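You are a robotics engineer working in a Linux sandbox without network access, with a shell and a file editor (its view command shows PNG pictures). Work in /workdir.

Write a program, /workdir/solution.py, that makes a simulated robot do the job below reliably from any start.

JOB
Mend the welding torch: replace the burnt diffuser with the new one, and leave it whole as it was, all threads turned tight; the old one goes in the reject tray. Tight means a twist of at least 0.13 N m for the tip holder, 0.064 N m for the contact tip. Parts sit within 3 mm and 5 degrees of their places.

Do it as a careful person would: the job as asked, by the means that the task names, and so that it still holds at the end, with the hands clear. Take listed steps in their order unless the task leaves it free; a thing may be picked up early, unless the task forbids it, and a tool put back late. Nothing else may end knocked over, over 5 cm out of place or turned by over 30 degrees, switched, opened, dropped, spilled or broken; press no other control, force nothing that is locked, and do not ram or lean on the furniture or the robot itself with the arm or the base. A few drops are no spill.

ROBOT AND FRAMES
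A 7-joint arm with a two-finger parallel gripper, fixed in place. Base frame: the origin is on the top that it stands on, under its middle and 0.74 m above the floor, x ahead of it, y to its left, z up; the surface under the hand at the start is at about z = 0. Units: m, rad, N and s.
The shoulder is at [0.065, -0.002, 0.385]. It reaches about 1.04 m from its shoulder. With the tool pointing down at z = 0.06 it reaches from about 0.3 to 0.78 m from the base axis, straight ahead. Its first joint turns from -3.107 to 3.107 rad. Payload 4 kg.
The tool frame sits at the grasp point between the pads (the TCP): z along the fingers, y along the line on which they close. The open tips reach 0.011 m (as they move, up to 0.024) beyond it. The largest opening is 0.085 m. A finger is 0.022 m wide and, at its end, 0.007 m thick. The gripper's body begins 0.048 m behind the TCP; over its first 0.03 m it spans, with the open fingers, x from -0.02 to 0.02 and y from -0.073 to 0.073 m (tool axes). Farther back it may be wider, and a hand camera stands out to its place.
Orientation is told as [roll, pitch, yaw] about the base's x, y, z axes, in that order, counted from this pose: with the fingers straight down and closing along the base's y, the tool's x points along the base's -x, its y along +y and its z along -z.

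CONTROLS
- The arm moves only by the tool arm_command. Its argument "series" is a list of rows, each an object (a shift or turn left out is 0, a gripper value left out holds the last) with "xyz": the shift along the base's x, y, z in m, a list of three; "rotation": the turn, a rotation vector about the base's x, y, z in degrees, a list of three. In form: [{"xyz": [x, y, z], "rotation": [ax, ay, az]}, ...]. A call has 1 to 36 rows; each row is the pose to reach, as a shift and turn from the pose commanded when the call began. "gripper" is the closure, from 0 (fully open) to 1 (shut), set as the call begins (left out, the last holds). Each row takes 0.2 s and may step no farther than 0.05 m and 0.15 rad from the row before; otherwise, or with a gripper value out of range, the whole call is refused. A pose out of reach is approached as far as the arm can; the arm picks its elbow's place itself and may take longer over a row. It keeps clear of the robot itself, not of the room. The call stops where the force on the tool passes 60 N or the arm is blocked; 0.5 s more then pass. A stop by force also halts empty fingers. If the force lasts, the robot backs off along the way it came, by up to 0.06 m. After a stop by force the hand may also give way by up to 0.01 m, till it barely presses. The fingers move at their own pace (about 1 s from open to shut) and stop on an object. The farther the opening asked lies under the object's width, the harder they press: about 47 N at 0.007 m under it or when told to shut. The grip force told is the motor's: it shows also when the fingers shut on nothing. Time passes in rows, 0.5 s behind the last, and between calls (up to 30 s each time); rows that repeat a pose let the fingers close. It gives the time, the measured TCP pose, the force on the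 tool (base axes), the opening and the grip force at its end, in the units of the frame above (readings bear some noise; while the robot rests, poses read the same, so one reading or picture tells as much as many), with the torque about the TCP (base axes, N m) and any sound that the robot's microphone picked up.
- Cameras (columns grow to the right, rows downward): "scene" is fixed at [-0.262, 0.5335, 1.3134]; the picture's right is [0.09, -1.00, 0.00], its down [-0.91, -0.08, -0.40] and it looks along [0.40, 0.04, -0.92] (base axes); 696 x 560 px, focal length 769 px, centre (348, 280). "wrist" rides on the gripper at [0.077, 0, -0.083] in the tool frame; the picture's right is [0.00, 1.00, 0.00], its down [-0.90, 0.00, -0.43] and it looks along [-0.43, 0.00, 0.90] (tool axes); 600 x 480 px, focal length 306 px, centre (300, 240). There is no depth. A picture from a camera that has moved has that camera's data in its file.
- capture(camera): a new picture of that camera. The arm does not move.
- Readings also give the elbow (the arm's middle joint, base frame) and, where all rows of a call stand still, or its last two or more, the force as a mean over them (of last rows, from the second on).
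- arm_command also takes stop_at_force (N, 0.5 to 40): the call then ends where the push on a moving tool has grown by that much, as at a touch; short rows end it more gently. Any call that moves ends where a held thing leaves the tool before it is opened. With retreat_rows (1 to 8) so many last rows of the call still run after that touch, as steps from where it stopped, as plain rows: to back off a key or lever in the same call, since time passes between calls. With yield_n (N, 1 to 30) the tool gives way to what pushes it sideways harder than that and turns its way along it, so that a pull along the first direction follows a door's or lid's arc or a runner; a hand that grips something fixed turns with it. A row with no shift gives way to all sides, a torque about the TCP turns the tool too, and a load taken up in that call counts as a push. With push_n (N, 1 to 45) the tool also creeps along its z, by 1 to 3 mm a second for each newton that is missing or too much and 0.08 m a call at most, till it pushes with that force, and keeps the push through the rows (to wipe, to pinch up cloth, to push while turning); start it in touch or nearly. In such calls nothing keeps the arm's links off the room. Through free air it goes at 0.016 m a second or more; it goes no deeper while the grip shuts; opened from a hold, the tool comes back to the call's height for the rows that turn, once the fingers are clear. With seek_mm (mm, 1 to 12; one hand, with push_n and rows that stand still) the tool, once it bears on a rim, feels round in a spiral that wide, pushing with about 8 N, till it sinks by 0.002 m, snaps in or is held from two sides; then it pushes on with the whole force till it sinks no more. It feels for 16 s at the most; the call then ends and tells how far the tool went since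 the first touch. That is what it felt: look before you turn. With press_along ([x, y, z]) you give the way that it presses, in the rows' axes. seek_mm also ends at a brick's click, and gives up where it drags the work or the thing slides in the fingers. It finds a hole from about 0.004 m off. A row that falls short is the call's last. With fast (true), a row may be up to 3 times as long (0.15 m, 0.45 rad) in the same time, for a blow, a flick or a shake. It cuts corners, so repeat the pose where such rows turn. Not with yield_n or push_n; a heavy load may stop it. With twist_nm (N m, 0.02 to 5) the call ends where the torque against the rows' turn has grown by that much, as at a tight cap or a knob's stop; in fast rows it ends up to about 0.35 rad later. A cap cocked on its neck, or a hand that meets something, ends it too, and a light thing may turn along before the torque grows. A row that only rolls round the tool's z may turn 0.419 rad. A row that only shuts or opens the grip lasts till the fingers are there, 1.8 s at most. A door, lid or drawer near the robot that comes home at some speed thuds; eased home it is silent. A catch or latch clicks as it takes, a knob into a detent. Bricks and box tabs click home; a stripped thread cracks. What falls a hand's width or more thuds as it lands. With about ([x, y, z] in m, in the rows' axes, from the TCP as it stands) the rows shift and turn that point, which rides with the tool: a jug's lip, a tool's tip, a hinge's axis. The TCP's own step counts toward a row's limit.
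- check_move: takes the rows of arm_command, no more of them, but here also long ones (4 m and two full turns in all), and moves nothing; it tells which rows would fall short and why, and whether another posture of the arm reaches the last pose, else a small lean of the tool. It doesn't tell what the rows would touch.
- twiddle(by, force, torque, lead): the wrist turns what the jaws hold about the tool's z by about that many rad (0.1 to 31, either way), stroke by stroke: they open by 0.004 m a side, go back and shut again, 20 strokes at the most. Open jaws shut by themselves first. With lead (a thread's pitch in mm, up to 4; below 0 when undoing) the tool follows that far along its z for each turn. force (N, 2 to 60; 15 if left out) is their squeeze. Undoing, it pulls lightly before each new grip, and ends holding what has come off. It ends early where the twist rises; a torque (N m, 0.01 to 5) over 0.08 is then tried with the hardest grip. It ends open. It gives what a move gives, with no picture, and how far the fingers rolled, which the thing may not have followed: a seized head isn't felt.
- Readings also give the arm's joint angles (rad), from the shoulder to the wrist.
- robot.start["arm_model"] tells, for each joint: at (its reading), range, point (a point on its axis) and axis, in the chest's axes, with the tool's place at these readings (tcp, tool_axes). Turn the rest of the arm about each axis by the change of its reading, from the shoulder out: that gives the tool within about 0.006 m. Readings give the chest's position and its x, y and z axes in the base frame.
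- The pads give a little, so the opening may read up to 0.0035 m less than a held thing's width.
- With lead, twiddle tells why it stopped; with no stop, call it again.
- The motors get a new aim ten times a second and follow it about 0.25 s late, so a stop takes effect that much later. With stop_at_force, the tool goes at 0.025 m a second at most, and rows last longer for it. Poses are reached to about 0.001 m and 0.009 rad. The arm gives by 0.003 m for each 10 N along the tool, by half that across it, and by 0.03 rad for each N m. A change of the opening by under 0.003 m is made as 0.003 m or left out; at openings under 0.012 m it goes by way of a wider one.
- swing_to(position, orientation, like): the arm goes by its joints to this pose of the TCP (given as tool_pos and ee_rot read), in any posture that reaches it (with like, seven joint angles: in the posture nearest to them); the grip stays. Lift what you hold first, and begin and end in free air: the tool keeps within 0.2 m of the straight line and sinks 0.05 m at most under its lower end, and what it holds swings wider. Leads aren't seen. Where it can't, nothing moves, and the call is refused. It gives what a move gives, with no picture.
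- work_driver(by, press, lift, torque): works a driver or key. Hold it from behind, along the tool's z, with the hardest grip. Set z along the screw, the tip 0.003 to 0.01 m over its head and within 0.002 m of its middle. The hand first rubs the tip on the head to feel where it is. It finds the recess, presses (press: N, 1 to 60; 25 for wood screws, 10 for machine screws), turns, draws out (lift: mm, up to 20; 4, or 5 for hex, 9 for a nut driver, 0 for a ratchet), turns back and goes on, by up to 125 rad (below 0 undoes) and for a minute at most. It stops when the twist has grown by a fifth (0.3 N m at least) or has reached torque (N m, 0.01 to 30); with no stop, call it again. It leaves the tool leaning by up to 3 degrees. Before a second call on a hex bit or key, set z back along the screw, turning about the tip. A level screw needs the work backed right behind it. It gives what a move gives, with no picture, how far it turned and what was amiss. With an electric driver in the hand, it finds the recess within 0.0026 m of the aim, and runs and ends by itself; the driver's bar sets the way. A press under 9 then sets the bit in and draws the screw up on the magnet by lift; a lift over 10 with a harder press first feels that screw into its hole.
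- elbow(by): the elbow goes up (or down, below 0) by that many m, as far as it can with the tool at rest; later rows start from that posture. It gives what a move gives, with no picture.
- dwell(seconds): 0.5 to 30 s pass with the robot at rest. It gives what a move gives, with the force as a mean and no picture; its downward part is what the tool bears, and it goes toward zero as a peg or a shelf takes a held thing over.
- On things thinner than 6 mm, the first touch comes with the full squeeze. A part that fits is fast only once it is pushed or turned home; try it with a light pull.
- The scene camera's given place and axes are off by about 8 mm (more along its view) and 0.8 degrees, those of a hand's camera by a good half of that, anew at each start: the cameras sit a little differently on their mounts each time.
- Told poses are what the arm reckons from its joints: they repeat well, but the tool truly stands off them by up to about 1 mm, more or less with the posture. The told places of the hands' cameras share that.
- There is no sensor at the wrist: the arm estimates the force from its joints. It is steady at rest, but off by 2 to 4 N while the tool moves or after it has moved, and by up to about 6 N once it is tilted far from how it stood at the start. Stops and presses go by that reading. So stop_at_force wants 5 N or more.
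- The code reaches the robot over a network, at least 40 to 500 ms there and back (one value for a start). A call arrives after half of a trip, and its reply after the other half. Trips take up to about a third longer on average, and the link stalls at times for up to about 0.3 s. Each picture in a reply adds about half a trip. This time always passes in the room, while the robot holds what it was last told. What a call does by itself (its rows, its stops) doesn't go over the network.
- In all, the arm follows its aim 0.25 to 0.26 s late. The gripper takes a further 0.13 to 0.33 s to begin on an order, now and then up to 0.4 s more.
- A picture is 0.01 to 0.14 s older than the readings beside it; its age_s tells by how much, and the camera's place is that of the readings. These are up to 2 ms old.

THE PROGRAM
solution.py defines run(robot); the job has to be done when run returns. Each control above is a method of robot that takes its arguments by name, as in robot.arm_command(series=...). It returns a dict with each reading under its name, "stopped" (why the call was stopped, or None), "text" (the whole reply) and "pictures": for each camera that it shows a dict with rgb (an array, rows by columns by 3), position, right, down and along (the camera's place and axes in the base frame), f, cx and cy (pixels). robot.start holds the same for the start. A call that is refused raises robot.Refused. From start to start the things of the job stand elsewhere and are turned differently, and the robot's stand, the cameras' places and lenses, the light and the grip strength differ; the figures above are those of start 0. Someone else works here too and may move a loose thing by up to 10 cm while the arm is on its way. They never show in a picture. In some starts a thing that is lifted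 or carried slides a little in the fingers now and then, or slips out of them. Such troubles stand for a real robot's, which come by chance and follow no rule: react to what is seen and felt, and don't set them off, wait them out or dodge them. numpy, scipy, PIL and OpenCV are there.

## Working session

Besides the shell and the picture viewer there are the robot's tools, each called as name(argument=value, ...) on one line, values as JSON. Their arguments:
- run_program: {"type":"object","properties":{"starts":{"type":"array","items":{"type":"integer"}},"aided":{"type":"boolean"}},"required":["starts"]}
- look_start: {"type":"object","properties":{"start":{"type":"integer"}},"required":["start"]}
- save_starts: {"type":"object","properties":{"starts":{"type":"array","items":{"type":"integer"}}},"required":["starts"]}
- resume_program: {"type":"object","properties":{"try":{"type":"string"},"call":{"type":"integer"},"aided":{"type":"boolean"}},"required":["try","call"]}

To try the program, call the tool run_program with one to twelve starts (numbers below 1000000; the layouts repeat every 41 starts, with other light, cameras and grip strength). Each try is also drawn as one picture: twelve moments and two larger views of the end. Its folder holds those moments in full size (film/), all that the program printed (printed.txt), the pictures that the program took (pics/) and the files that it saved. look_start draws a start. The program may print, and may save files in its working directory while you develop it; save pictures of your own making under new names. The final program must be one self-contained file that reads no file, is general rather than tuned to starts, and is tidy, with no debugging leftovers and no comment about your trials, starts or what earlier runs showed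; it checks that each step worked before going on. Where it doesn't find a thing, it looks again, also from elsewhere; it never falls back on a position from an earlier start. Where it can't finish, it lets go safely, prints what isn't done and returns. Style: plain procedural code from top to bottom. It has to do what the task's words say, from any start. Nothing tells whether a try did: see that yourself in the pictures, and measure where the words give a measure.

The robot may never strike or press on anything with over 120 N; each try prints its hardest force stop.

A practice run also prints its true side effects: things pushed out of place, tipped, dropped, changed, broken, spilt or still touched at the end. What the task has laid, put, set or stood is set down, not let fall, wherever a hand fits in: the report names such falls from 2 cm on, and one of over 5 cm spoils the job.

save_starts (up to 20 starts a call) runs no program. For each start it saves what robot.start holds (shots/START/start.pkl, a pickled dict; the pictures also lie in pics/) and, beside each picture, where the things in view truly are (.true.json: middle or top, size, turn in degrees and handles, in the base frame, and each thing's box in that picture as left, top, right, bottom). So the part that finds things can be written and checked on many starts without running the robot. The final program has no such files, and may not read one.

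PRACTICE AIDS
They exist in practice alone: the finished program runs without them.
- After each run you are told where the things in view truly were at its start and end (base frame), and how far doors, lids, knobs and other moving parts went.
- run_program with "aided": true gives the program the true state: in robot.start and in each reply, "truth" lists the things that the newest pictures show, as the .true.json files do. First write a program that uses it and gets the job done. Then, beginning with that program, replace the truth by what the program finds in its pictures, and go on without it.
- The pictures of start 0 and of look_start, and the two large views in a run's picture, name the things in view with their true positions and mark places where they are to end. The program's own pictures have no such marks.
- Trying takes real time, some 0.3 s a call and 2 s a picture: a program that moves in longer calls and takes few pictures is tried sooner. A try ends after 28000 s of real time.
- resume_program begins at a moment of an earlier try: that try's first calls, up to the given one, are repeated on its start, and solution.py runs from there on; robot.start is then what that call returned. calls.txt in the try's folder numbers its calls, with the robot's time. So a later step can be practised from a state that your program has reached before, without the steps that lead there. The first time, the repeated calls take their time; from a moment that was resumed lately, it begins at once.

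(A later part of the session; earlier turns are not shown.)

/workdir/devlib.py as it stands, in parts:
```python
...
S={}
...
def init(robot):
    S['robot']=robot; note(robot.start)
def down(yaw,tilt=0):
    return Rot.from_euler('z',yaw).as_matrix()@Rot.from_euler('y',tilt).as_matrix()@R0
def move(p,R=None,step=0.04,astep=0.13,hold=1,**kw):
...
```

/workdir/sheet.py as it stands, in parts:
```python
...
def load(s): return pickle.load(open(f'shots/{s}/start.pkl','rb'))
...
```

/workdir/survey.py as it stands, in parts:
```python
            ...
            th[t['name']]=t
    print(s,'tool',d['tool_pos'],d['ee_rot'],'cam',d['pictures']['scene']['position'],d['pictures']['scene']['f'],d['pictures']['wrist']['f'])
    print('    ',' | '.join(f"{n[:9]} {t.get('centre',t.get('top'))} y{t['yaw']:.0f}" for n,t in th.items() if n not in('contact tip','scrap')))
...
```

```bash
cd /workdir; cat $(ls -d runs/* | tail -1)/printed.txt | head -16 | cut -c1-200
```

```text
== push |  | t: 753.1 ; p: [0.5206,0.1201,0.1564] ; r: [0.0,-0.003,-1.573] ; F: [-4.25,1.27,12.54] ; T: [-0.31,0.08,0.17] ; w: 0.028 ; gf: 47.0
[[0.52, 0.12, 0.134]]
== push |  | t: 754.5 ; p: [0.5206,0.1201,0.1563] ; r: [0.0,-0.003,-1.573] ; F: [-4.79,1.12,14.55] ; T: [-0.28,0.1,0.16] ; w: 0.028 ; gf: 46.8
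[[0.52, 0.12, 0.134]]
== push |  | t: 755.8 ; p: [0.5207,0.1201,0.1563] ; r: [0.0,-0.003,-1.573] ; F: [-5.31,0.96,16.52] ; T: [-0.3,0.18,0.18] ; w: 0.028 ; gf: 46.3
[[0.52, 0.12, 0.134]]
== push |  | t: 757.2 ; p: [0.5206,0.1201,0.1563] ; r: [0.002,-0.003,-1.573] ; F: [-4.77,0.42,18.08] ; T: [-0.31,0.13,0.17] ; w: 0.028 ; gf: 46.5
[[0.52, 0.12, 0.134]]
== push |  | t: 758.5 ; p: [0.5208,0.1201,0.1562] ; r: [0.0,-0.003,-1.573] ; F: [-6.22,0.65,20.33] ; T: [-0.33,0.17,0.17] ; w: 0.028 ; gf: 46.4
[[0.521, 0.12, 0.134]]
== push |  | t: 760.0 ; p: [0.5207,0.1202,0.1561] ; r: [0.002,-0.005,-1.573] ; F: [-5.77,0.16,21.99] ; T: [-0.35,0.17,0.18] ; w: 0.028 ; gf: 46.3
[[0.521, 0.12, 0.134]]
== push |  | t: 761.3 ; p: [0.5202,0.1198,0.1553] ; r: [0.004,-0.004,-1.573] ; F: [-7.41,-1.28,22.99] ; T: [-0.19,0.05,0.24] ; w: 0.028 ; gf: 47.1 ; heard: snap
[[0.52, 0.12, 0.133]]
== push |  | t: 762.7 ; p: [0.5203,0.1198,0.1553] ; r: [0.004,-0.004,-1.573] ; F: [-9.38,-1.81,25.36] ; T: [-0.2,0.05,0.23] ; w: 0.028 ; gf: 46.8
[[0.52, 0.12, 0.133]]
```

```bash
cd /workdir; cat >> devlib.py <<'E'
def wrap(a): return (a+np.pi)%(2*np.pi)-np.pi
def gopsi(p,psi,tilt=0):
    """move with yaw measured from the outward-camera heading, never through the wrist's stop"""
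    p=np.array(p,float); az0=np.arctan2(S['p'][1],S['p'][0]); az1=np.arctan2(p[1],p[0])
    j7=S['r']['joint angles'][6]; y0=S['r']['ee_rot'][2]
    psi0=j7+wrap(y0-az0-np.pi-j7); dy=psi-psi0+az1-az0
    n=int(np.ceil(abs(dy)/2.5)); p0=S['p'].copy()
    for i in range(1,n): move(p0+(p-p0)*i/n,down(y0+dy*i/n),hold=0)
    return move(p,down(y0+dy,tilt))
LOG=[]
def snap(tag,cam='wrist'):
    import pickle
    r=S['robot'].capture(camera=cam)
    LOG.append(dict(tag=tag,pic=r['pictures'][cam],truth=r.get('truth'),r={k:v for k,v in S['r'].items() if k not in('pictures','truth')}))
    pickle.dump(LOG,open('log.pkl','wb'))
    return r
E
cat > main.py <<'E'
def run(robot):
    init(robot); LOG.clear()
    th={x['name']:x for x in robot.start['truth']}
    T=np.array(th['torch nozzle']['centre'])*[1,1,0]; D=np.array(th['new diffuser']['centre'])
    move(S['p']*[1,1,0]+[0,0,0.38])
    gopsi(T+[0,0,0.38],0); snap('high'); snap('scene','scene')
    for z,psi,dx,dy in [(0.28,0,0.0,0.04),(0.205,0,0,0),(0.205,1.8,0,0),(0.27,1.8,0.04,0),(0.27,-1.8,-0.03,-0.03),(0.205,-1.8,0,0)]:
        gopsi(T+[dx,dy,z],psi); snap('cal'); print(S['r']['joint angles'],S['r']['elbow'])
    gopsi(T+[0,0,0.25],-1.8)
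    near=np.linalg.norm(D[:2]-T[:2])<0.12
    for psi in (-1.6,0,1.6):
        gopsi(D*[1,1,0]+[0,0,0.25 if psi<-1 else 0.21],psi); snap('dif')
    if not near and np.linalg.norm(D[:2]-T[:2])>0.16:
        gopsi(D*[1,1,0]+[0,0,0.21],-1.3); gopsi(D*[1,1,0]+[0,0,0.08],-1.3); snap('low')
E
cat devlib.py main.py > solution.py
```

```text
(no output)
```

run_program(starts=[0,12,21,34,39,4,32,27,10,62,25,38], aided=true)

```text
start 0: the program ran to its end; ended at 38 s after 24 calls; force stops 0; side effects: none; picture: runs/014_start0/film.png
truly, at the start (base frame, m): new diffuser middle [0.245, 0.546, 0.019], turned 117.0 degrees; contact tip middle [0.28, 0.52, 0.161], turned -90.0 degrees; torch nozzle middle [0.28, 0.52, 0.133], turned -90.0 degrees; scrap top [0.27, 0.77, 0.004], turned -90.0 degrees
truly, at the end (base frame, m): new diffuser middle [0.245, 0.546, 0.019], turned 117.0 degrees; contact tip middle [0.28, 0.52, 0.161], turned -90.0 degrees; torch nozzle middle [0.28, 0.52, 0.133], turned -90.0 degrees; scrap top [0.27, 0.77, 0.004], turned -90.0 degrees; peg block middle [0.22, 0.35, 0.01], turned -90.0 degrees; reject tray middle [0.27, 0.77, 0.015], turned -90.0 degrees; torch leaflet middle [0.507, 0.41, 0.133], turned -97.0 degrees; tip block middle [0.32, 0.31, 0.007], turned -90.0 degrees
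[1.337, 0.806, 0.318, 1.065, -0.236, 1.307, 0.052] [0.136, 0.296, 0.6739]
[1.347, 0.798, 0.33, 1.356, -0.272, 1.031, 0.112] [0.1329, 0.2938, 0.6771]
[1.084, 0.794, -0.152, 1.342, 0.124, 1.009, 1.616] [0.2049, 0.262, 0.6801]
[1.042, 0.759, -0.129, 1.18, 0.098, 1.208, 1.651] [0.2112, 0.2472, 0.691]
[1.616, 0.709, 0.738, 1.438, -0.49, 1.189, -1.506] [0.0549, 0.2769, 0.701]
[1.522, 0.862, 0.681, 1.361, -0.564, 1.115, -1.489] [0.0829, 0.3211, 0.656]

start 12: the program ran to its end; ended at 33 s after 25 calls; force stops 0; side effects: none; picture: runs/014_start12/film.png
truly, at the start (base frame, m): new diffuser middle [0.531, 0.094, 0.019], turned 111.0 degrees; contact tip middle [0.52, 0.12, 0.161], turned -180.0 degrees; torch nozzle middle [0.52, 0.12, 0.133], turned 180.0 degrees; scrap top [0.77, 0.13, 0.004], turned 180.0 degrees
truly, at the end (base frame, m): new diffuser middle [0.531, 0.094, 0.019], turned 111.0 degrees; contact tip middle [0.52, 0.12, 0.161], turned -180.0 degrees; torch nozzle middle [0.52, 0.12, 0.133], turned 180.0 degrees; scrap top [0.77, 0.13, 0.004], turned 180.0 degrees; torch leaflet middle [0.469, -0.082, 0.133], turned 175.0 degrees; peg block middle [0.35, 0.18, 0.01], turned 180.0 degrees; tip block middle [0.31, 0.08, 0.007], turned 180.0 degrees; reject tray middle [0.77, 0.13, 0.015], turned 180.0 degrees
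[0.705, 0.578, 0.588, 1.574, -0.347, 1.096, 0.269] [0.242, 0.1461, 0.7351]
[0.593, 0.661, 0.539, 1.71, -0.426, 0.888, 0.358] [0.28, 0.1412, 0.715]
[0.297, 0.613, 0.065, 1.707, -0.051, 0.817, 1.817] [0.293, 0.066, 0.729]
[0.267, 0.604, 0.063, 1.47, -0.045, 1.072, 1.815] [0.2918, 0.058, 0.7311]
[0.873, 0.627, 1.045, 1.765, -0.6, 1.112, -1.246] [0.2281, 0.1868, 0.723]
[0.81, 0.778, 0.922, 1.712, -0.709, 1.03, -1.21] [0.2721, 0.2111, 0.681]

start 21: the program ran to its end; ended at 39 s after 25 calls; force stops 0; side effects: none; picture: runs/014_start21/film.png
truly, at the start (base frame, m): new diffuser middle [0.516, 0.115, 0.01], turned 2.0 degrees; contact tip middle [0.47, 0.17, 0.161], turned -180.0 degrees; torch nozzle middle [0.47, 0.17, 0.133], turned 180.0 degrees; scrap top [0.72, 0.18, 0.004], turned 180.0 degrees; peg block middle [0.3, 0.23, 0.01], turned 180.0 degrees; torch leaflet middle [0.571, -0.04, 0.133], turned 180.0 degrees; tip block middle [0.26, 0.13, 0.007], turned 180.0 degrees
truly, at the end (base frame, m): new diffuser middle [0.516, 0.115, 0.01], turned 2.0 degrees; tip holder middle [0.47, 0.17, 0.14], turned -180.0 degrees; contact tip middle [0.47, 0.17, 0.161], turned -180.0 degrees; torch nozzle middle [0.47, 0.17, 0.133], turned 180.0 degrees; scrap top [0.72, 0.18, 0.004], turned 180.0 degrees; torch leaflet middle [0.571, -0.04, 0.133], turned 180.0 degrees; reject tray middle [0.72, 0.18, 0.015], turned 180.0 degrees; peg block middle [0.3, 0.23, 0.01], turned 180.0 degrees; tip block middle [0.26, 0.13, 0.007], turned 180.0 degrees
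[0.684, 0.489, 0.318, 1.662, -0.173, 1.021, 0.106] [0.218, 0.121, 0.7561]
[0.599, 0.574, 0.298, 1.813, -0.22, 0.789, 0.166] [0.2531, 0.125, 0.7369]
[0.251, 0.579, -0.202, 1.803, 0.154, 0.775, 1.613] [0.2829, 0.052, 0.7378]
[0.216, 0.55, -0.216, 1.59, 0.131, 1.016, 1.648] [0.275, 0.041, 0.7439]
[0.864, 0.44, 0.71, 1.878, -0.351, 0.948, -1.487] [0.184, 0.134, 0.7638]
[0.812, 0.632, 0.632, 1.813, -0.475, 0.864, -1.401] [0.2378, 0.1779, 0.722]

start 34: the program ran to its end; ended at 45 s after 25 calls; force stops 0; side effects: none; picture: runs/014_start34/film.png
truly, at the start (base frame, m): new diffuser middle [0.452, -0.237, 0.019], turned -79.0 degrees; contact tip middle [0.417, -0.247, 0.161], turned 135.0 degrees; torch nozzle middle [0.417, -0.247, 0.133], turned 135.0 degrees; scrap top [0.601, -0.417, 0.004], turned 135.0 degrees
truly, at the end (base frame, m): new diffuser middle [0.452, -0.237, 0.019], turned -79.0 degrees; contact tip middle [0.417, -0.247, 0.161], turned 135.0 degrees; torch nozzle middle [0.417, -0.247, 0.133], turned 135.0 degrees; scrap top [0.601, -0.417, 0.004], turned 135.0 degrees; peg block middle [0.339, -0.085, 0.01], turned 135.0 degrees; reject tray middle [0.601, -0.417, 0.015], turned 135.0 degrees; tip block middle [0.24, -0.127, 0.007], turned 135.0 degrees; torch leaflet middle [0.19, -0.421, 0.133], turned 133.0 degrees
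[-0.937, 0.452, -0.572, 1.805, 0.291, 0.967, -0.223] [0.1619, -0.1491, 0.7651]
[-0.92, 0.604, -0.464, 1.824, 0.37, 0.803, -0.265] [0.1989, -0.1919, 0.7329]
[-1.196, 0.771, -0.939, 1.81, 0.749, 0.967, 1.194] [0.1591, -0.2719, 0.69]
[-1.155, 0.742, -1.016, 1.62, 0.668, 1.169, 1.286] [0.1659, -0.26, 0.6989]
[-0.745, 0.431, -0.051, 1.777, 0.023, 0.934, -1.738] [0.1849, -0.1228, 0.767]
[-0.674, 0.555, -0.098, 1.836, 0.079, 0.756, -1.798] [0.2298, -0.143, 0.7429]

start 39: the program ran to its end; ended at 41 s after 29 calls; force stops 0; side effects: none; picture: runs/014_start39/film.png
truly, at the start (base frame, m): new diffuser middle [0.311, 0.335, 0.019], turned 135.0 degrees; contact tip middle [0.52, 0.22, 0.161], turned -180.0 degrees; torch nozzle middle [0.52, 0.22, 0.133], turned 180.0 degrees; scrap top [0.77, 0.23, 0.004], turned 180.0 degrees; peg block middle [0.358, 0.324, 0.01], turned 172.0 degrees
truly, at the end (base frame, m): new diffuser middle [0.311, 0.335, 0.019], turned 135.0 degrees; contact tip middle [0.52, 0.22, 0.161], turned -180.0 degrees; torch nozzle middle [0.52, 0.22, 0.133], turned 180.0 degrees; scrap top [0.77, 0.23, 0.004], turned 180.0 degrees; peg block middle [0.358, 0.324, 0.01], turned 172.0 degrees; tip block middle [0.31, 0.18, 0.007], turned 180.0 degrees; torch leaflet middle [0.508, -0.044, 0.133], turned 170.0 degrees
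[0.808, 0.653, 0.513, 1.419, -0.337, 1.154, 0.218] [0.2431, 0.1821, 0.717]
[0.749, 0.714, 0.506, 1.585, -0.405, 0.946, 0.293] [0.268, 0.185, 0.701]
[0.447, 0.677, 0.005, 1.576, -0.003, 0.881, 1.759] [0.3001, 0.1091, 0.7131]
[0.429, 0.674, 0.028, 1.337, -0.017, 1.134, 1.78] [0.301, 0.1041, 0.7133]
[1.011, 0.663, 0.977, 1.658, -0.599, 1.148, -1.309] [0.207, 0.2191, 0.713]
[0.942, 0.819, 0.873, 1.585, -0.691, 1.073, -1.279] [0.2488, 0.247, 0.669]

start 4: the program ran to its end; ended at 36 s after 25 calls; force stops 0; side effects: none; picture: runs/014_start4/film.png
truly, at the start (base frame, m): new diffuser middle [0.625, 0.104, 0.009], turned -105.0 degrees; contact tip middle [0.52, 0.22, 0.161], turned -180.0 degrees; torch nozzle middle [0.52, 0.22, 0.133], turned 180.0 degrees; scrap top [0.77, 0.23, 0.004], turned 180.0 degrees; torch leaflet middle [0.441, -0.058, 0.133], turned -169.0 degrees
truly, at the end (base frame, m): new diffuser middle [0.625, 0.104, 0.009], turned -105.0 degrees; contact tip middle [0.52, 0.22, 0.161], turned -180.0 degrees; torch nozzle middle [0.52, 0.22, 0.133], turned 180.0 degrees; scrap top [0.77, 0.23, 0.004], turned 180.0 degrees; torch leaflet middle [0.441, -0.058, 0.133], turned -169.0 degrees; reject tray middle [0.77, 0.23, 0.015], turned 180.0 degrees; tip block middle [0.31, 0.18, 0.007], turned 180.0 degrees; peg block middle [0.35, 0.28, 0.01], turned 180.0 degrees
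[0.302, 0.658, -0.374, 1.388, 0.255, 1.141, -0.248] [0.3059, 0.071, 0.7193]
[0.243, 0.714, -0.33, 1.557, 0.271, 0.918, -0.26] [0.327, 0.0599, 0.704]
[-0.005, 0.838, -0.794, 1.543, 0.654, 1.045, 1.234] [0.3701, -0.009, 0.6701]
[0.0, 0.822, -0.817, 1.318, 0.593, 1.251, 1.339] [0.3651, -0.0069, 0.6751]
[0.457, 0.515, 0.066, 1.635, -0.04, 1.0, -1.805] [0.248, 0.0869, 0.7511]
[0.482, 0.684, 0.063, 1.564, -0.049, 0.899, -1.803] [0.2979, 0.1191, 0.711]

start 32: the program ran to its end; ended at 44 s after 29 calls; force stops 0; side effects: none; picture: runs/014_start32/film.png
truly, at the start (base frame, m): new diffuser middle [0.668, 0.283, 0.009], turned 139.0 degrees; contact tip middle [0.52, 0.12, 0.161], turned -180.0 degrees; torch nozzle middle [0.52, 0.12, 0.133], turned 180.0 degrees; scrap top [0.77, 0.13, 0.004], turned 180.0 degrees; torch leaflet middle [0.432, -0.105, 0.133], turned 177.0 degrees; peg block middle [0.35, 0.18, 0.01], turned 180.0 degrees
truly, at the end (base frame, m): new diffuser middle [0.668, 0.283, 0.009], turned 139.0 degrees; contact tip middle [0.52, 0.12, 0.161], turned -180.0 degrees; torch nozzle middle [0.52, 0.12, 0.133], turned 180.0 degrees; reject tray middle [0.77, 0.13, 0.015], turned 180.0 degrees; peg block middle [0.35, 0.18, 0.01], turned 180.0 degrees; tip block middle [0.31, 0.08, 0.007], turned 180.0 degrees; torch leaflet middle [0.432, -0.105, 0.133], turned 177.0 degrees
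[0.271, 0.541, -0.096, 1.555, 0.058, 1.051, -0.082] [0.27, 0.0531, 0.7459]
[0.206, 0.62, -0.07, 1.7, 0.054, 0.819, -0.07] [0.3001, 0.0448, 0.728]
[-0.096, 0.695, -0.552, 1.686, 0.449, 0.885, 1.384] [0.3249, -0.0318, 0.7101]
[-0.103, 0.684, -0.581, 1.447, 0.389, 1.129, 1.464] [0.3211, -0.033, 0.7129]
[0.442, 0.461, 0.342, 1.747, -0.185, 0.967, -1.646] [0.233, 0.076, 0.761]
[0.452, 0.632, 0.3, 1.7, -0.227, 0.85, -1.625] [0.2881, 0.1041, 0.7232]

start 27: the program ran to its end; ended at 45 s after 29 calls; force stops 0; side effects: none; picture: runs/014_start27/film.png
truly, at the start (base frame, m): new diffuser middle [0.256, 0.345, 0.009], turned -50.0 degrees; contact tip middle [0.52, 0.22, 0.161], turned -180.0 degrees; torch nozzle middle [0.52, 0.22, 0.133], turned 180.0 degrees; scrap top [0.77, 0.23, 0.004], turned 180.0 degrees; torch leaflet middle [0.57, -0.054, 0.133], turned -172.0 degrees
truly, at the end (base frame, m): new diffuser middle [0.256, 0.345, 0.009], turned -50.0 degrees; contact tip middle [0.52, 0.22, 0.161], turned -180.0 degrees; torch nozzle middle [0.52, 0.22, 0.133], turned 180.0 degrees; scrap top [0.77, 0.23, 0.004], turned 180.0 degrees; peg block middle [0.35, 0.28, 0.01], turned 180.0 degrees; tip block middle [0.31, 0.18, 0.007], turned 180.0 degrees
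[0.443, 0.628, -0.119, 1.396, 0.079, 1.121, -0.106] [0.2852, 0.1011, 0.7259]
[0.382, 0.686, -0.096, 1.562, 0.073, 0.899, -0.103] [0.3091, 0.0941, 0.7111]
[0.11, 0.764, -0.565, 1.552, 0.469, 0.963, 1.374] [0.3479, 0.0252, 0.6909]
[0.103, 0.756, -0.59, 1.318, 0.421, 1.199, 1.459] [0.345, 0.023, 0.6931]
[0.625, 0.522, 0.319, 1.642, -0.188, 1.011, -1.676] [0.2349, 0.119, 0.749]
[0.618, 0.693, 0.284, 1.569, -0.229, 0.916, -1.655] [0.2841, 0.1519, 0.707]

start 10: the program ran to its end; ended at 50 s after 28 calls; force stops 0; side effects: none; picture: runs/014_start10/film.png
truly, at the start (base frame, m): new diffuser middle [0.343, 0.269, 0.009], turned -78.0 degrees; contact tip middle [0.28, 0.42, 0.161], turned -90.0 degrees; torch nozzle middle [0.28, 0.42, 0.133], turned -90.0 degrees; scrap top [0.27, 0.67, 0.004], turned -90.0 degrees
truly, at the end (base frame, m): new diffuser middle [0.343, 0.269, 0.009], turned -78.0 degrees; torch nozzle middle [0.28, 0.42, 0.133], turned -90.0 degrees; scrap top [0.27, 0.67, 0.004], turned -90.0 degrees; tip block middle [0.32, 0.21, 0.007], turned -90.0 degrees; peg block middle [0.22, 0.25, 0.01], turned -90.0 degrees; torch leaflet middle [0.543, 0.343, 0.133], turned -85.0 degrees; reject tray middle [0.27, 0.67, 0.015], turned -90.0 degrees
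[1.372, 0.595, 0.405, 1.492, -0.248, 1.1, 0.105] [0.1132, 0.2321, 0.7319]
[1.323, 0.632, 0.367, 1.71, -0.288, 0.853, 0.159] [0.1269, 0.241, 0.723]
[1.009, 0.623, -0.115, 1.696, 0.091, 0.827, 1.614] [0.1952, 0.2041, 0.727]
[0.939, 0.564, -0.119, 1.55, 0.075, 1.026, 1.641] [0.197, 0.178, 0.7411]
[1.658, 0.527, 0.808, 1.785, -0.449, 1.018, -1.475] [0.048, 0.2158, 0.7459]
[1.539, 0.703, 0.719, 1.716, -0.553, 0.939, -1.41] [0.0759, 0.275, 0.703]

start 62: the program ran to its end; ended at 40 s after 25 calls; force stops 0; side effects: none; picture: runs/014_start62/film.png
truly, at the start (base frame, m): new diffuser middle [0.516, 0.115, 0.01], turned 2.0 degrees; contact tip middle [0.47, 0.17, 0.161], turned -180.0 degrees; torch nozzle middle [0.47, 0.17, 0.133], turned 180.0 degrees; scrap top [0.72, 0.18, 0.004], turned 180.0 degrees; peg block middle [0.3, 0.23, 0.01], turned 180.0 degrees; tip block middle [0.26, 0.13, 0.007], turned 180.0 degrees
truly, at the end (base frame, m): new diffuser middle [0.516, 0.115, 0.01], turned 2.0 degrees; tip holder middle [0.47, 0.17, 0.14], turned -180.0 degrees; contact tip middle [0.47, 0.17, 0.161], turned -180.0 degrees; torch nozzle middle [0.47, 0.17, 0.133], turned 180.0 degrees; scrap top [0.72, 0.18, 0.004], turned 180.0 degrees; torch leaflet middle [0.571, -0.04, 0.133], turned 180.0 degrees; reject tray middle [0.72, 0.18, 0.015], turned 180.0 degrees; peg block middle [0.3, 0.23, 0.01], turned 180.0 degrees; tip block middle [0.26, 0.13, 0.007], turned 180.0 degrees
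[0.771, 0.501, 0.452, 1.665, -0.251, 1.033, 0.178] [0.2112, 0.1381, 0.7521]
[0.693, 0.588, 0.443, 1.819, -0.333, 0.81, 0.269] [0.2452, 0.146, 0.7331]
[0.339, 0.567, -0.072, 1.805, 0.052, 0.771, 1.709] [0.275, 0.0701, 0.74]
[0.325, 0.538, -0.051, 1.595, 0.028, 1.009, 1.744] [0.2661, 0.063, 0.746]
[0.984, 0.496, 0.906, 1.874, -0.464, 0.998, -1.368] [0.1801, 0.166, 0.7531]
[0.901, 0.667, 0.782, 1.824, -0.59, 0.904, -1.297] [0.2293, 0.202, 0.7129]

start 25: the program ran to its end; ended at 41 s after 28 calls; force stops 0; side effects: none; picture: runs/014_start25/film.png
truly, at the start (base frame, m): new diffuser middle [0.011, 0.631, 0.009], turned -122.0 degrees; contact tip middle [0.18, 0.52, 0.161], turned -90.0 degrees; torch nozzle middle [0.18, 0.52, 0.133], turned -90.0 degrees; scrap top [0.17, 0.77, 0.004], turned -90.0 degrees; peg block middle [0.12, 0.35, 0.01], turned -90.0 degrees
truly, at the end (base frame, m): new diffuser middle [0.011, 0.631, 0.009], turned -122.0 degrees; contact tip middle [0.18, 0.52, 0.161], turned -90.0 degrees; torch nozzle middle [0.18, 0.52, 0.133], turned -90.0 degrees; scrap top [0.17, 0.77, 0.004], turned -90.0 degrees; reject tray middle [0.17, 0.77, 0.015], turned -90.0 degrees; peg block middle [0.12, 0.35, 0.01], turned -90.0 degrees; tip block middle [0.22, 0.31, 0.007], turned -90.0 degrees
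[1.614, 0.749, 0.503, 1.232, -0.351, 1.241, 0.143] [0.0528, 0.2891, 0.691]
[1.625, 0.756, 0.487, 1.491, -0.393, 0.988, 0.209] [0.05, 0.291, 0.689]
[1.353, 0.728, 0.012, 1.468, -0.002, 0.946, 1.691] [0.1261, 0.272, 0.6991]
[1.286, 0.667, 0.038, 1.349, -0.033, 1.127, 1.728] [0.138, 0.2479, 0.715]
[1.929, 0.714, 0.939, 1.552, -0.606, 1.196, -1.403] [-0.0301, 0.2638, 0.7002]
[1.815, 0.855, 0.862, 1.499, -0.689, 1.11, -1.368] [-0.0099, 0.313, 0.6571]

start 38: the program ran to its end; ended at 56 s after 29 calls; force stops 0; side effects: none; picture: runs/014_start38/film.png
truly, at the start (base frame, m): new diffuser middle [0.337, -0.031, 0.009], turned 86.0 degrees; contact tip middle [0.47, 0.07, 0.161], turned -180.0 degrees; torch nozzle middle [0.47, 0.07, 0.133], turned 180.0 degrees; scrap top [0.72, 0.08, 0.004], turned 180.0 degrees; torch leaflet middle [0.561, -0.239, 0.133], turned -178.0 degrees; reject tray middle [0.72, 0.08, 0.015], turned 180.0 degrees
truly, at the end (base frame, m): new diffuser middle [0.337, -0.031, 0.009], turned 86.0 degrees; contact tip middle [0.47, 0.07, 0.161], turned -180.0 degrees; torch nozzle middle [0.47, 0.07, 0.133], turned 180.0 degrees; scrap top [0.72, 0.08, 0.004], turned 180.0 degrees; tip block middle [0.26, 0.03, 0.007], turned 180.0 degrees; peg block middle [0.3, 0.13, 0.01], turned 180.0 degrees; torch leaflet middle [0.561, -0.239, 0.133], turned -178.0 degrees; reject tray middle [0.72, 0.08, 0.015], turned 180.0 degrees
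[0.318, 0.408, 0.077, 1.782, -0.035, 0.951, 0.0] [0.2211, 0.047, 0.7711]
[0.223, 0.515, 0.087, 1.904, -0.068, 0.723, 0.051] [0.2629, 0.0409, 0.7508]
[-0.105, 0.555, -0.387, 1.895, 0.302, 0.745, 1.492] [0.2781, -0.0289, 0.744]
[-0.129, 0.529, -0.424, 1.669, 0.25, 1.002, 1.559] [0.2681, -0.0332, 0.7491]
[0.449, 0.353, 0.457, 1.941, -0.199, 0.888, -1.599] [0.196, 0.059, 0.779]
[0.436, 0.538, 0.382, 1.908, -0.284, 0.752, -1.546] [0.2601, 0.0871, 0.7452]
```

```bash
cd /workdir; ls runs; ls runs/*start21
```

```text
002_start1
005_start1
006_start8
007_start8
008_start8
009_start8
010_start8
011_start8
012_start8
013_start8
014_start0
014_start10
014_start12
014_start21
014_start25
014_start27
014_start32
014_start34
014_start38
014_start39
014_start4
014_start62
calls.txt
film
film.png
log.pkl
pics
printed.txt
solution.py
```

```bash
cd /workdir; cat > dv.py <<'E'
import pickle,glob,numpy as np,cv2
def log(name): return pickle.load(open(f'runs/{name}/log.pkl','rb'))
def proj(p,X):
    d=np.asarray(X,float)-p['position']; z=d@p['along']
    return np.stack([p['cx']+p['f']*(d@p['right'])/z,p['cy']+p['f']*(d@p['down'])/z],-1)
def crop(p,X,h=40,sc=3,label='',im=None):
    u,v=proj(p,X); im=p['rgb'] if im is None else im
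    c=cv2.getRectSubPix(np.ascontiguousarray(im),(2*h,2*h),(float(round(u))-.5,float(round(v))-.5))
    c=cv2.resize(c,None,fx=sc,fy=sc,interpolation=cv2.INTER_CUBIC)
    cv2.putText(c,label,(2,12),0,0.4,(255,255,0),1); return c
def tile(ims,cols,out='v/a.png'):
    ims=list(ims); h=max(i.shape[0] for i in ims); w=max(i.shape[1] for i in ims)
    ims=[cv2.copyMakeBorder(i if i.ndim==3 else np.dstack([i]*3),0,h-i.shape[0],0,w-i.shape[1],0) for i in ims]
    while len(ims)%cols: ims.append(np.zeros_like(ims[0]))
    cv2.imwrite(out,np.vstack([np.hstack(ims[i:i+cols]) for i in range(0,len(ims),cols)])[:,:,::-1])
def thing(e,n):
    for x in e['truth']:
        if x['name']==n: return x
def alltruth(L):
    d={}
    for e in L:
        for x in e['truth']: d[x['name']]=x
    return d
E
python3 -c "
from dv import *
ims=[]
for s in [0, 12, 21, 62, 34, 39, 4, 32, 27, 10]:
    L=log(f'014_start{s}'); D=alltruth(L)['new diffuser']['centre']
    for e in [e for e in L if e['tag'] in('dif','low')][-3:]: ims.append(crop(e['pic'],D,36,2.6,str(s)))
tile(ims,9)
"
```

```text
(no output)
```

View /workdir/v/a.png

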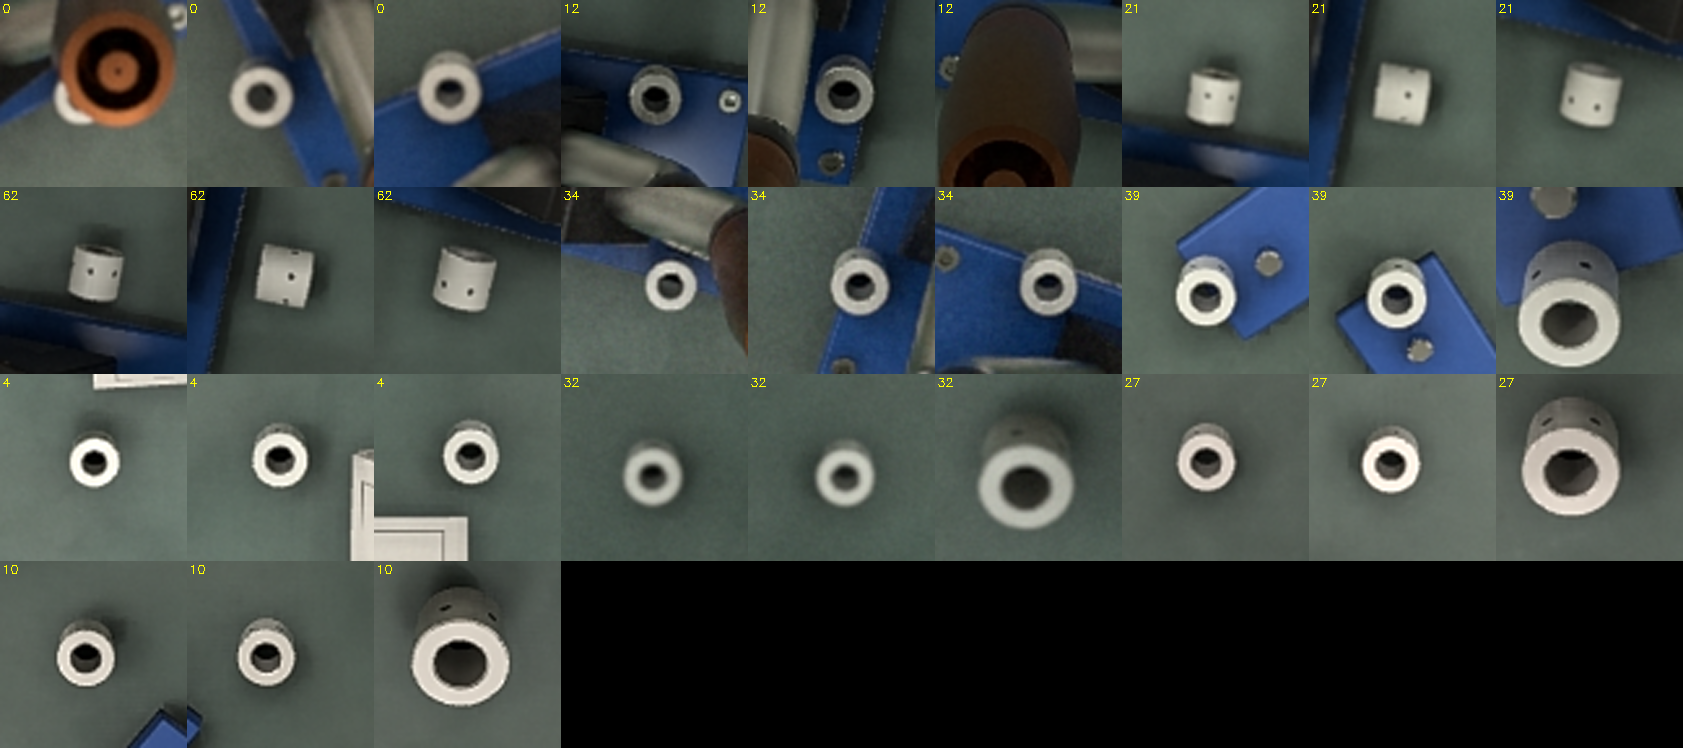

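```bash
cd /workdir; mkdir -p src; cat > src/20_camera.py <<'E'
# ---------------------------------------------------------------- camera geometry

def make_shot(picture, mount=None):
    """A picture with its camera; mount corrects the told camera place (shift, rotation vector)."""
    axes = np.array([picture["right"], picture["down"], picture["along"]], float).T
    left, _, right = np.linalg.svd(axes)
    axes, origin = left @ right, np.array(picture["position"], float)
    if mount is not None:
        origin = origin + axes @ mount[:3]
        axes = axes @ Rotation.from_rotvec(mount[3:]).as_matrix()
    return {"rgb": np.asarray(picture["rgb"], np.float32), "origin": origin, "axes": axes, "f": picture["f"],
            "centre": np.array([picture["cx"] - 0.5, picture["cy"] - 0.5]), "picture": picture}


def project(shot, points):
    local = (np.asarray(points, float) - shot["origin"]) @ shot["axes"]
    return shot["centre"] + shot["f"] * local[..., :2] / np.maximum(local[..., 2:], 1e-4)


def on_level(shot, pixels, z):
    """Where the rays through these pixels meet the level z."""
    flat = (np.asarray(pixels, float) - shot["centre"]) / shot["f"]
    rays = np.concatenate([flat, np.ones_like(flat[..., :1])], -1) @ shot["axes"].T
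    return shot["origin"] + rays * (z - shot["origin"][2]) / np.minimum(rays[..., 2:], -1e-3)


def sample(image, pixels, outside=0.0):
    """The image's values at these pixels, interpolated."""
    grid = np.clip(pixels, -1e4, 1e4).astype(np.float32)
    shape = grid.shape[:-1]
    grid = grid.reshape(-1, shape[-1], 2)
    values = cv2.remap(image, grid[..., 0], grid[..., 1], cv2.INTER_LINEAR, borderValue=(outside,) * 3)
    return values.reshape(shape + image.shape[2:])


def level_grid(centre, half, step):
    """Points of a level square about the centre, indexed [x, y]."""
    ticks = np.arange(-round(half / step), round(half / step) + 1) * step
    x, y = np.meshgrid(ticks, ticks, indexing="ij")
    return np.asarray(centre, float) + np.stack([x, y, 0 * x], -1)

E
cat > src/00_head.py <<'E'
import numpy as np
import cv2
from scipy.optimize import least_squares, minimize
from scipy.spatial.transform import Rotation
E
cat > t1.py <<'E'
from dv import *
exec(open('src/00_head.py').read()+open('src/20_camera.py').read())
ims=[]
for s in [0, 12, 21, 62, 34, 39, 4, 32, 27, 10,25,38]:
    L=log(f'014_start{s}'); T=np.array(alltruth(L)['torch nozzle']['centre'])*[1,1,0]
    row=[]
    for e in L:
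        im=e['pic']['rgb'].reshape(-1,3).astype(float)
        g=im[(im[:,1]>im[:,0])&(im[:,1]>im[:,2]*.97)&(im[:,1]>50)&(im[:,1]<170)]
        row.append(np.median(g,0).astype(int).tolist())
    print(s,row[1],row[0],row[3],row[4],row[-1])
    for e in [L[3],L[4],L[7]]:
        sh=make_shot(e['pic']); G=level_grid(T+[0,0,0.176],0.018,0.00025)
        ims.append(sample(sh['rgb'],project(sh,G)).astype(np.uint8))
tile(ims,12)
E
python3 t1.py
```

```text
0 [88, 100, 89] [93, 101, 90] [90, 98, 87] [83, 91, 80] [78, 86, 76]
12 [86, 97, 84] [71, 83, 75] [76, 88, 79] [75, 88, 78] [63, 74, 67]
21 [85, 93, 81] [106, 120, 107] [106, 121, 108] [97, 111, 99] [84, 97, 86]
62 [75, 86, 77] [90, 101, 92] [87, 99, 90] [90, 102, 93] [77, 88, 80]
34 [86, 99, 89] [92, 105, 95] [85, 97, 88] [82, 95, 86] [78, 90, 82]
39 [95, 105, 90] [89, 101, 91] [90, 103, 92] [81, 93, 83] [84, 95, 86]
4 [85, 96, 88] [106, 120, 110] [110, 125, 115] [100, 114, 105] [88, 101, 92]
32 [64, 71, 62] [80, 93, 85] [90, 104, 95] [80, 93, 84] [81, 94, 86]
27 [97, 109, 98] [94, 102, 94] [87, 95, 87] [95, 104, 95] [93, 101, 93]
10 [81, 93, 84] [86, 95, 86] [90, 100, 91] [80, 89, 80] [75, 84, 76]
25 [83, 96, 87] [88, 103, 96] [94, 110, 103] [81, 96, 89] [86, 101, 94]
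38 [89, 107, 98] [83, 94, 84] [82, 93, 83] [82, 94, 83] [75, 85, 76]
```

View /workdir/v/a.png

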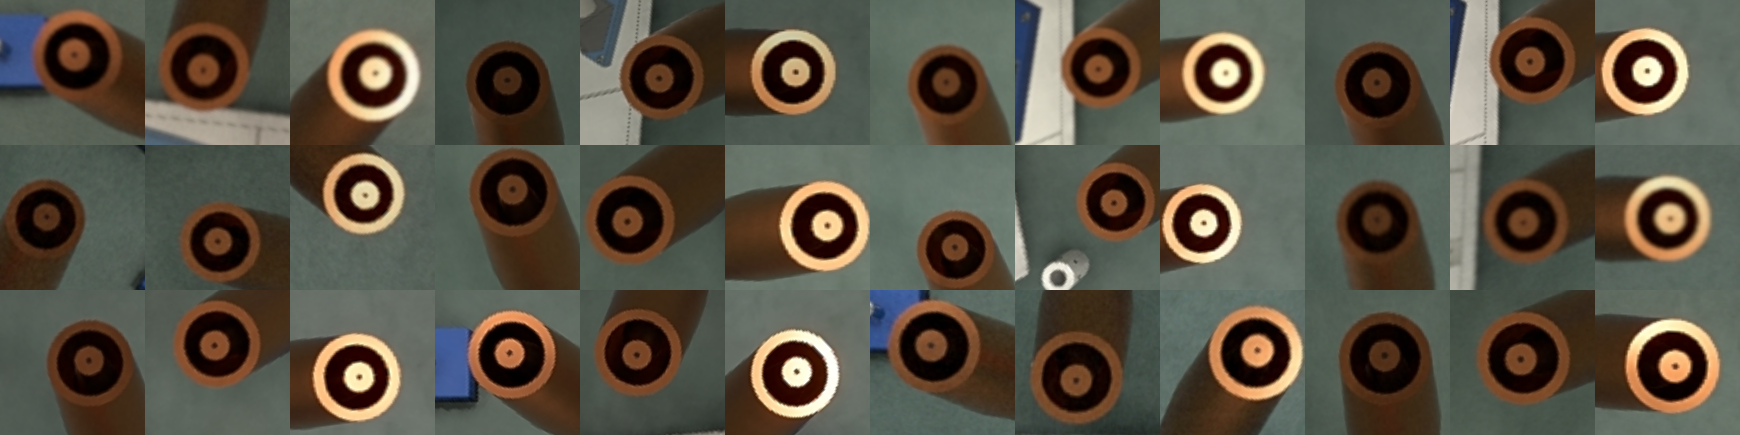

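```bash
cd /workdir; cat > src/30_rings.py <<'E'
# ---------------------------------------------------------------- round faces, measured finely

def spot_face(shot, guess, face, reach):
    """The likeliest centre, within reach of the guess and on its level, of a face with round edges."""
    outer = max(radius for radius, _, _ in face["edges"])
    step = max(0.0003, 0.5 * np.linalg.norm(guess - shot["origin"]) / shot["f"])
    grid = level_grid(guess, reach + outer + 3 * step, step)
    tone = cv2.GaussianBlur(sample(shot["rgb"] @ np.float32(face["tone"]), project(shot, grid)), (0, 0), 1.0)
    slope = np.gradient(tone)
    size = np.hypot(*slope) + 1.5
    offsets = level_grid([0, 0, 0], outer + 2 * step, step)[..., :2]
    apart = np.linalg.norm(offsets, axis=-1) + 1e-9
    kernel = 0
    for radius, sign, weight in face["edges"]:
        band = np.exp(-0.5 * ((apart - radius) / (0.8 * step)) ** 2)
        kernel = kernel + sign * weight * band / band.sum()
    score = sum(cv2.filter2D(slope[i] / size, -1, np.float32(kernel * offsets[..., i] / apart)) for i in (0, 1))
    score[np.linalg.norm(grid - guess, axis=-1) > reach] = -1
    best = np.unravel_index(np.argmax(score), score.shape)
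    return grid[best], float(score[best])


def fit_face(shot, centre, face):
    """Fits the face's round edges on the centre's level: centre, radii and the share of the edges found."""
    tone = shot["rgb"] @ np.float32(face["tone"])
    pixel = np.linalg.norm(centre - shot["origin"]) / shot["f"]
    angles = np.linspace(0, 2 * np.pi, 72, endpoint=False)
    spokes = np.stack([np.cos(angles), np.sin(angles), 0 * angles], -1)
    radii = np.array([radius for radius, _, _ in face["edges"]])
    shares = np.repeat([weight for _, _, weight in face["edges"]], len(angles))
    design = np.hstack([np.tile(spokes[:, :2], (len(radii), 1)), np.repeat(np.eye(len(radii)), len(angles), 0)])
    for span in (3.5, 3.0, 2.5):
        across = np.linspace(-span, span, 29) * pixel
        offsets, strengths = [], []
        for radius, (_, sign, _) in zip(radii, face["edges"]):
            points = centre + spokes[:, None] * (radius + across)[None, :, None]
            slope = sign * np.gradient(cv2.blur(sample(tone, project(shot, points)), (5, 1)), across / pixel, axis=1)
            peak = slope.max(1, keepdims=True)
            crest = np.maximum(slope - 0.5 * peak, 0) + 1e-9
            offsets.append(crest @ across / crest.sum(1))
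            strengths.append(np.clip(peak[:, 0] / 6.0, 0, 1))
        offsets, strengths = np.concatenate(offsets), np.concatenate(strengths)
        weights = strengths * shares + 1e-6
        for _ in range(6):
            change = np.linalg.lstsq(design * weights[:, None] ** 0.5, offsets * weights ** 0.5, rcond=None)[0]
            misses = np.abs(design @ change - offsets) / pixel
            weights = strengths * shares / (1 + (misses / 0.3) ** 2) + 1e-6
        centre, radii = centre + [change[0], change[1], 0], radii + change[2:]
    return centre, radii, float(np.sum(shares * (misses < 0.6) * (strengths > 0.5)))  / len(angles)

E
cat > t2.py <<'E'
from dv import *
exec(open('src/00_head.py').read()+open('src/20_camera.py').read()+open('src/30_rings.py').read())
MOUTH={'tone':(1,0,0),'edges':[(0.008,1,1.0)]}
DIF={'tone':(.4,.3,.3),'edges':[(0.01,-1,.5),(0.0053,1,.5)]}
MOUNTS={}
for s in [0, 12, 21, 62, 34, 39, 4, 32, 27, 10,25,38]:
    L=log(f'014_start{s}'); tr=alltruth(L); T=np.array(tr['torch nozzle']['centre'])*[1,1,0]+[0,0,0.176]
    obs=[];q=[]
    for e in L:
        if e['tag'] not in('cal','high'): continue
        sh=make_shot(e['pic']); c,sc=spot_face(sh,T,MOUTH,0.03); c2,rad,ok=fit_face(sh,c,MOUTH)
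        obs.append((e['pic'],project(sh,c2),c2,rad[0])); q.append(f"{sc:.2f}/{ok:.2f}")
    def res(x):
        out=[project(make_shot(p,x[:6]),[x[6],x[7],0.176])-uv for p,uv,_,_ in obs]
        return np.concatenate(out+[x[:3]/0.005*0.3,x[3:6]/0.008*0.3])
    for p,_,_,_ in obs: p['rgb0']=p['rgb']
    f=least_squares(res,np.r_[np.zeros(6),T[:2]],x_scale=0.001)
    MOUNTS[s]=f.x[:6]
    rr=[fit_face(make_shot(p,f.x[:6]),np.r_[f.x[6:],0.176],MOUTH)[1][0]*1e3 for p,_,_,_ in obs]
    print(s,'mount',np.round(f.x[:3]*1e3,1),np.round(np.degrees(f.x[3:6]),2),'err',np.round((f.x[6:]-T[:2])*1e3,2),'rms px %.2f'%np.sqrt(np.mean(f.fun[:-6]**2)),'r',np.round(np.mean(rr),2),np.round(np.std(rr),2),min(q))
    D=np.array(tr['new diffuser']['centre'])+[0,0,0.009]; o=[]
    for e in L:
        if e['tag'] in('dif','low'):
            sh=make_shot(e['pic'],f.x[:6]); c,sc=spot_face(sh,D,DIF,0.03); c2,rad,ok=fit_face(sh,c,DIF)
            o.append(f"{np.round((c2-D)[:2]*1e3,1)} {np.round(rad*1e3,1)} {sc:.2f}/{ok:.2f}")
    print('      ',' | '.join(o))
pickle.dump(MOUNTS,open('mounts014.pkl','wb'))
E
python3 t2.py
```

```text
0 mount [ 1.5 -0.3  3.6] [-0.2   0.77  0.14] err [-1.04  0.03] rms px 0.21 r 7.89 0.15 0.88/1.00
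       [ -8.8 -13.7] [10.7  4.6] 0.41/0.33 | [-1.  -0.2] [10.2  5.1] 0.93/1.00 | [-1.4 -0.2] [10.3  5. ] 0.92/0.99
12 mount [-0.6  0.8 -2.9] [-0.03 -0.18 -0.2 ] err [0.91 0.59] rms px 0.14 r 8.12 0.05 0.90/1.00
       [1.  0.8] [10.   5.3] 0.90/0.98 | [1.2 0.8] [10.1  5.4] 0.91/0.99 | [18.7 18.8] [9.6 4.1] 0.37/0.40
21 mount [ -0.4   0.6 -10.6] [-0.1   0.1   0.59] err [0.19 0.55] rms px 0.11 r 7.93 0.12 0.84/1.00
       [0.3 1. ] [10.1  4.6] 0.34/0.33 | [ 3.3 -1.4] [10.9  1.2] 0.32/0.67 | [-0.3  0.8] [10.3  5.9] 0.34/0.24
62 mount [-0.1  4.7 -0. ] [ 0.44 -0.02 -0.14] err [-0.89 -1.34] rms px 0.24 r 8.12 0.08 0.91/1.00
       [-0.9 -1.1] [10.1  7.2] 0.28/0.36 | [12.7 -0.1] [10.6  3.7] 0.25/0.31 | [-1.7 -1.8] [10.1  7.2] 0.30/0.30
34 mount [ -5.    1.3 -10.4] [-0.01 -0.26 -0.32] err [ 0.15 -0.73] rms px 0.17 r 8.03 0.11 0.78/1.00
       [ 0.4 -0.6] [10.   5.3] 0.95/1.00 | [ 0.2 -0.4] [10.1  5.2] 0.94/0.98 | [ 0.3 -0.2] [10.1  5.1] 0.93/0.97
39 mount [ 3.9 -4.7  0.5] [-0.11 -0.31  0.09] err [-0.03  0.63] rms px 0.19 r 8.14 0.07 0.90/1.00
       [0.2 1.1] [10.   5.2] 0.96/1.00 | [-0.2  1.3] [10.   5.3] 0.95/0.99 | [0.5 0.7] [10.1  5.3] 0.95/0.99 | [0.3 0.9] [9.9 5.4] 0.94/0.99
4 mount [  0.2   4.9 -11. ] [-0.31 -0.24  0.12] err [0.48 0.42] rms px 0.12 r 8.13 0.07 0.71/1.00
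       [0.5 0.6] [10.   5.2] 0.96/1.00 | [0.5 1. ] [10.   5.3] 0.96/1.00 | [0.1 1.2] [10.1  5.3] 0.95/1.00
32 mount [-0.6  0.5 -4.8] [0.4  0.1  0.21] err [0.77 0.4 ] rms px 0.08 r 7.79 0.14 0.86/1.00
       [0.9 1.3] [10.3  4.7] 0.94/1.00 | [0.7 1. ] [10.2  4.8] 0.93/1.00 | [0.8 1. ] [10.2  4.9] 0.93/1.00 | [1.  0.6] [9.8 5.3] 0.92/1.00
27 mount [3.4 1.2 1.2] [-0.35  0.14 -0.08] err [-0.35  0.11] rms px 0.16 r 8.12 0.07 0.91/1.00
       [ 0.7 -0.4] [10.   5.3] 0.95/1.00 | [0.4 0.1] [10.   5.3] 0.95/1.00 | [0.1 0.2] [10.   5.3] 0.96/0.99 | [0.6 0. ] [9.9 5.4] 0.94/0.99
10 mount [2.3 1.2 1.3] [-0.07  0.25 -0.04] err [-0.25 -1.66] rms px 0.21 r 8.18 0.05 0.89/1.00
       [ 0.1 -2. ] [9.9 5.3] 0.95/1.00 | [-0.4 -1.4] [10.   5.4] 0.96/1.00 | [-1.1 -1.7] [10.   5.3] 0.95/1.00 | [-0.2 -1.6] [9.8 5.5] 0.95/0.96
25 mount [ 1.2 -2.   7.1] [ 0.08  0.62 -0.43] err [0.02 0.73] rms px 0.35 r 8.05 0.07 0.81/1.00
       [-0.3  0.9] [10.   5.2] 0.96/1.00 | [0.2 0.7] [10.   5.2] 0.95/1.00 | [0.4 0.5] [10.   5.3] 0.95/1.00 | [0.6 0.8] [9.8 5.4] 0.94/0.98
38 mount [-0.5  1.1  9.1] [ 0.02  0.64 -0.3 ] err [-0.21  0.92] rms px 0.17 r 8.13 0.05 0.72/1.00
       [-0.3  0.5] [10.   5.3] 0.95/1.00 | [-0.4  0.2] [10.   5.4] 0.95/1.00 | [0.3 0.7] [10.   5.3] 0.95/1.00 | [-0.   0.3] [9.9 5.5] 0.95/0.99
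```

```bash
cd /workdir; cat > t3.py <<'E'
from dv import *
exec(open('src/00_head.py').read()+open('src/20_camera.py').read()+open('src/30_rings.py').read())
M=pickle.load(open('mounts014.pkl','rb'))
s=27; L=log(f'014_start{s}'); T=np.array([0.52,0.22,0])
def line(im,sh,P,col,sc):
    uv=(project(sh,np.array(P))+.5)*sc-.5
    cv2.polylines(im,[np.round(uv*16).astype(np.int32)],False,col,1,cv2.LINE_AA,4)
def circ(c,r,n=(0,0,1)):
    n=np.array(n,float); n/=np.linalg.norm(n); a=np.cross(n,[0,1,0]); a/=np.linalg.norm(a); b=np.cross(n,a); t=np.linspace(0,2*np.pi,40)[:,None]
    return np.array(c)+r*(np.cos(t)*a+np.sin(t)*b)
ims=[]
for e in [L[5],L[7],L[9],L[10]]:
    sh=make_shot(e['pic'],M[s]); sc=3; im=cv2.resize((255*(e['pic']['rgb']/255)**0.6).astype(np.uint8),None,fx=sc,fy=sc,interpolation=cv2.INTER_CUBIC)
    line(im,sh,T+np.array([[-.035,-.033,.01],[.105,-.033,.01],[.105,.033,.01],[-.035,.033,.01],[-.035,-.033,.01]]),(255,255,0),sc)
    for v in(-.02,.02): line(im,sh,T+np.array([[.04,v,.01],[.04,v,.03],[.065,v,.055],[.09,v,.03],[.09,v,.01]]),(255,0,0),sc)
    for z,r in [(.176,.0107),(.15,.014),(.09,.014),(.078,.014)]: line(im,sh,circ(T+[0,0,z],r),(0,255,255),sc)
    for u,z in [(.01,.065),(.045,.04)]: line(im,sh,circ(T+[u,0,z],.011,(-.8,0,.6)),(0,255,0),sc)
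    c=(project(sh,T+[.03,0,.07])*sc).astype(int); ims.append(im[max(0,c[1]-240):c[1]+240,max(0,c[0]-260):c[0]+260])
    print(sh['origin']-T)
sh=make_shot(L[0]['pic'],M[s])
tile(ims,2)
E
python3 t3.py
```

```text
[-0.00094546  0.06461875  0.35290468]
[ 0.00941932 -0.07392084  0.28654064]
[-0.21655805  0.18421848  0.29196132]
[-0.3239857   0.17224716  0.29190907]
```

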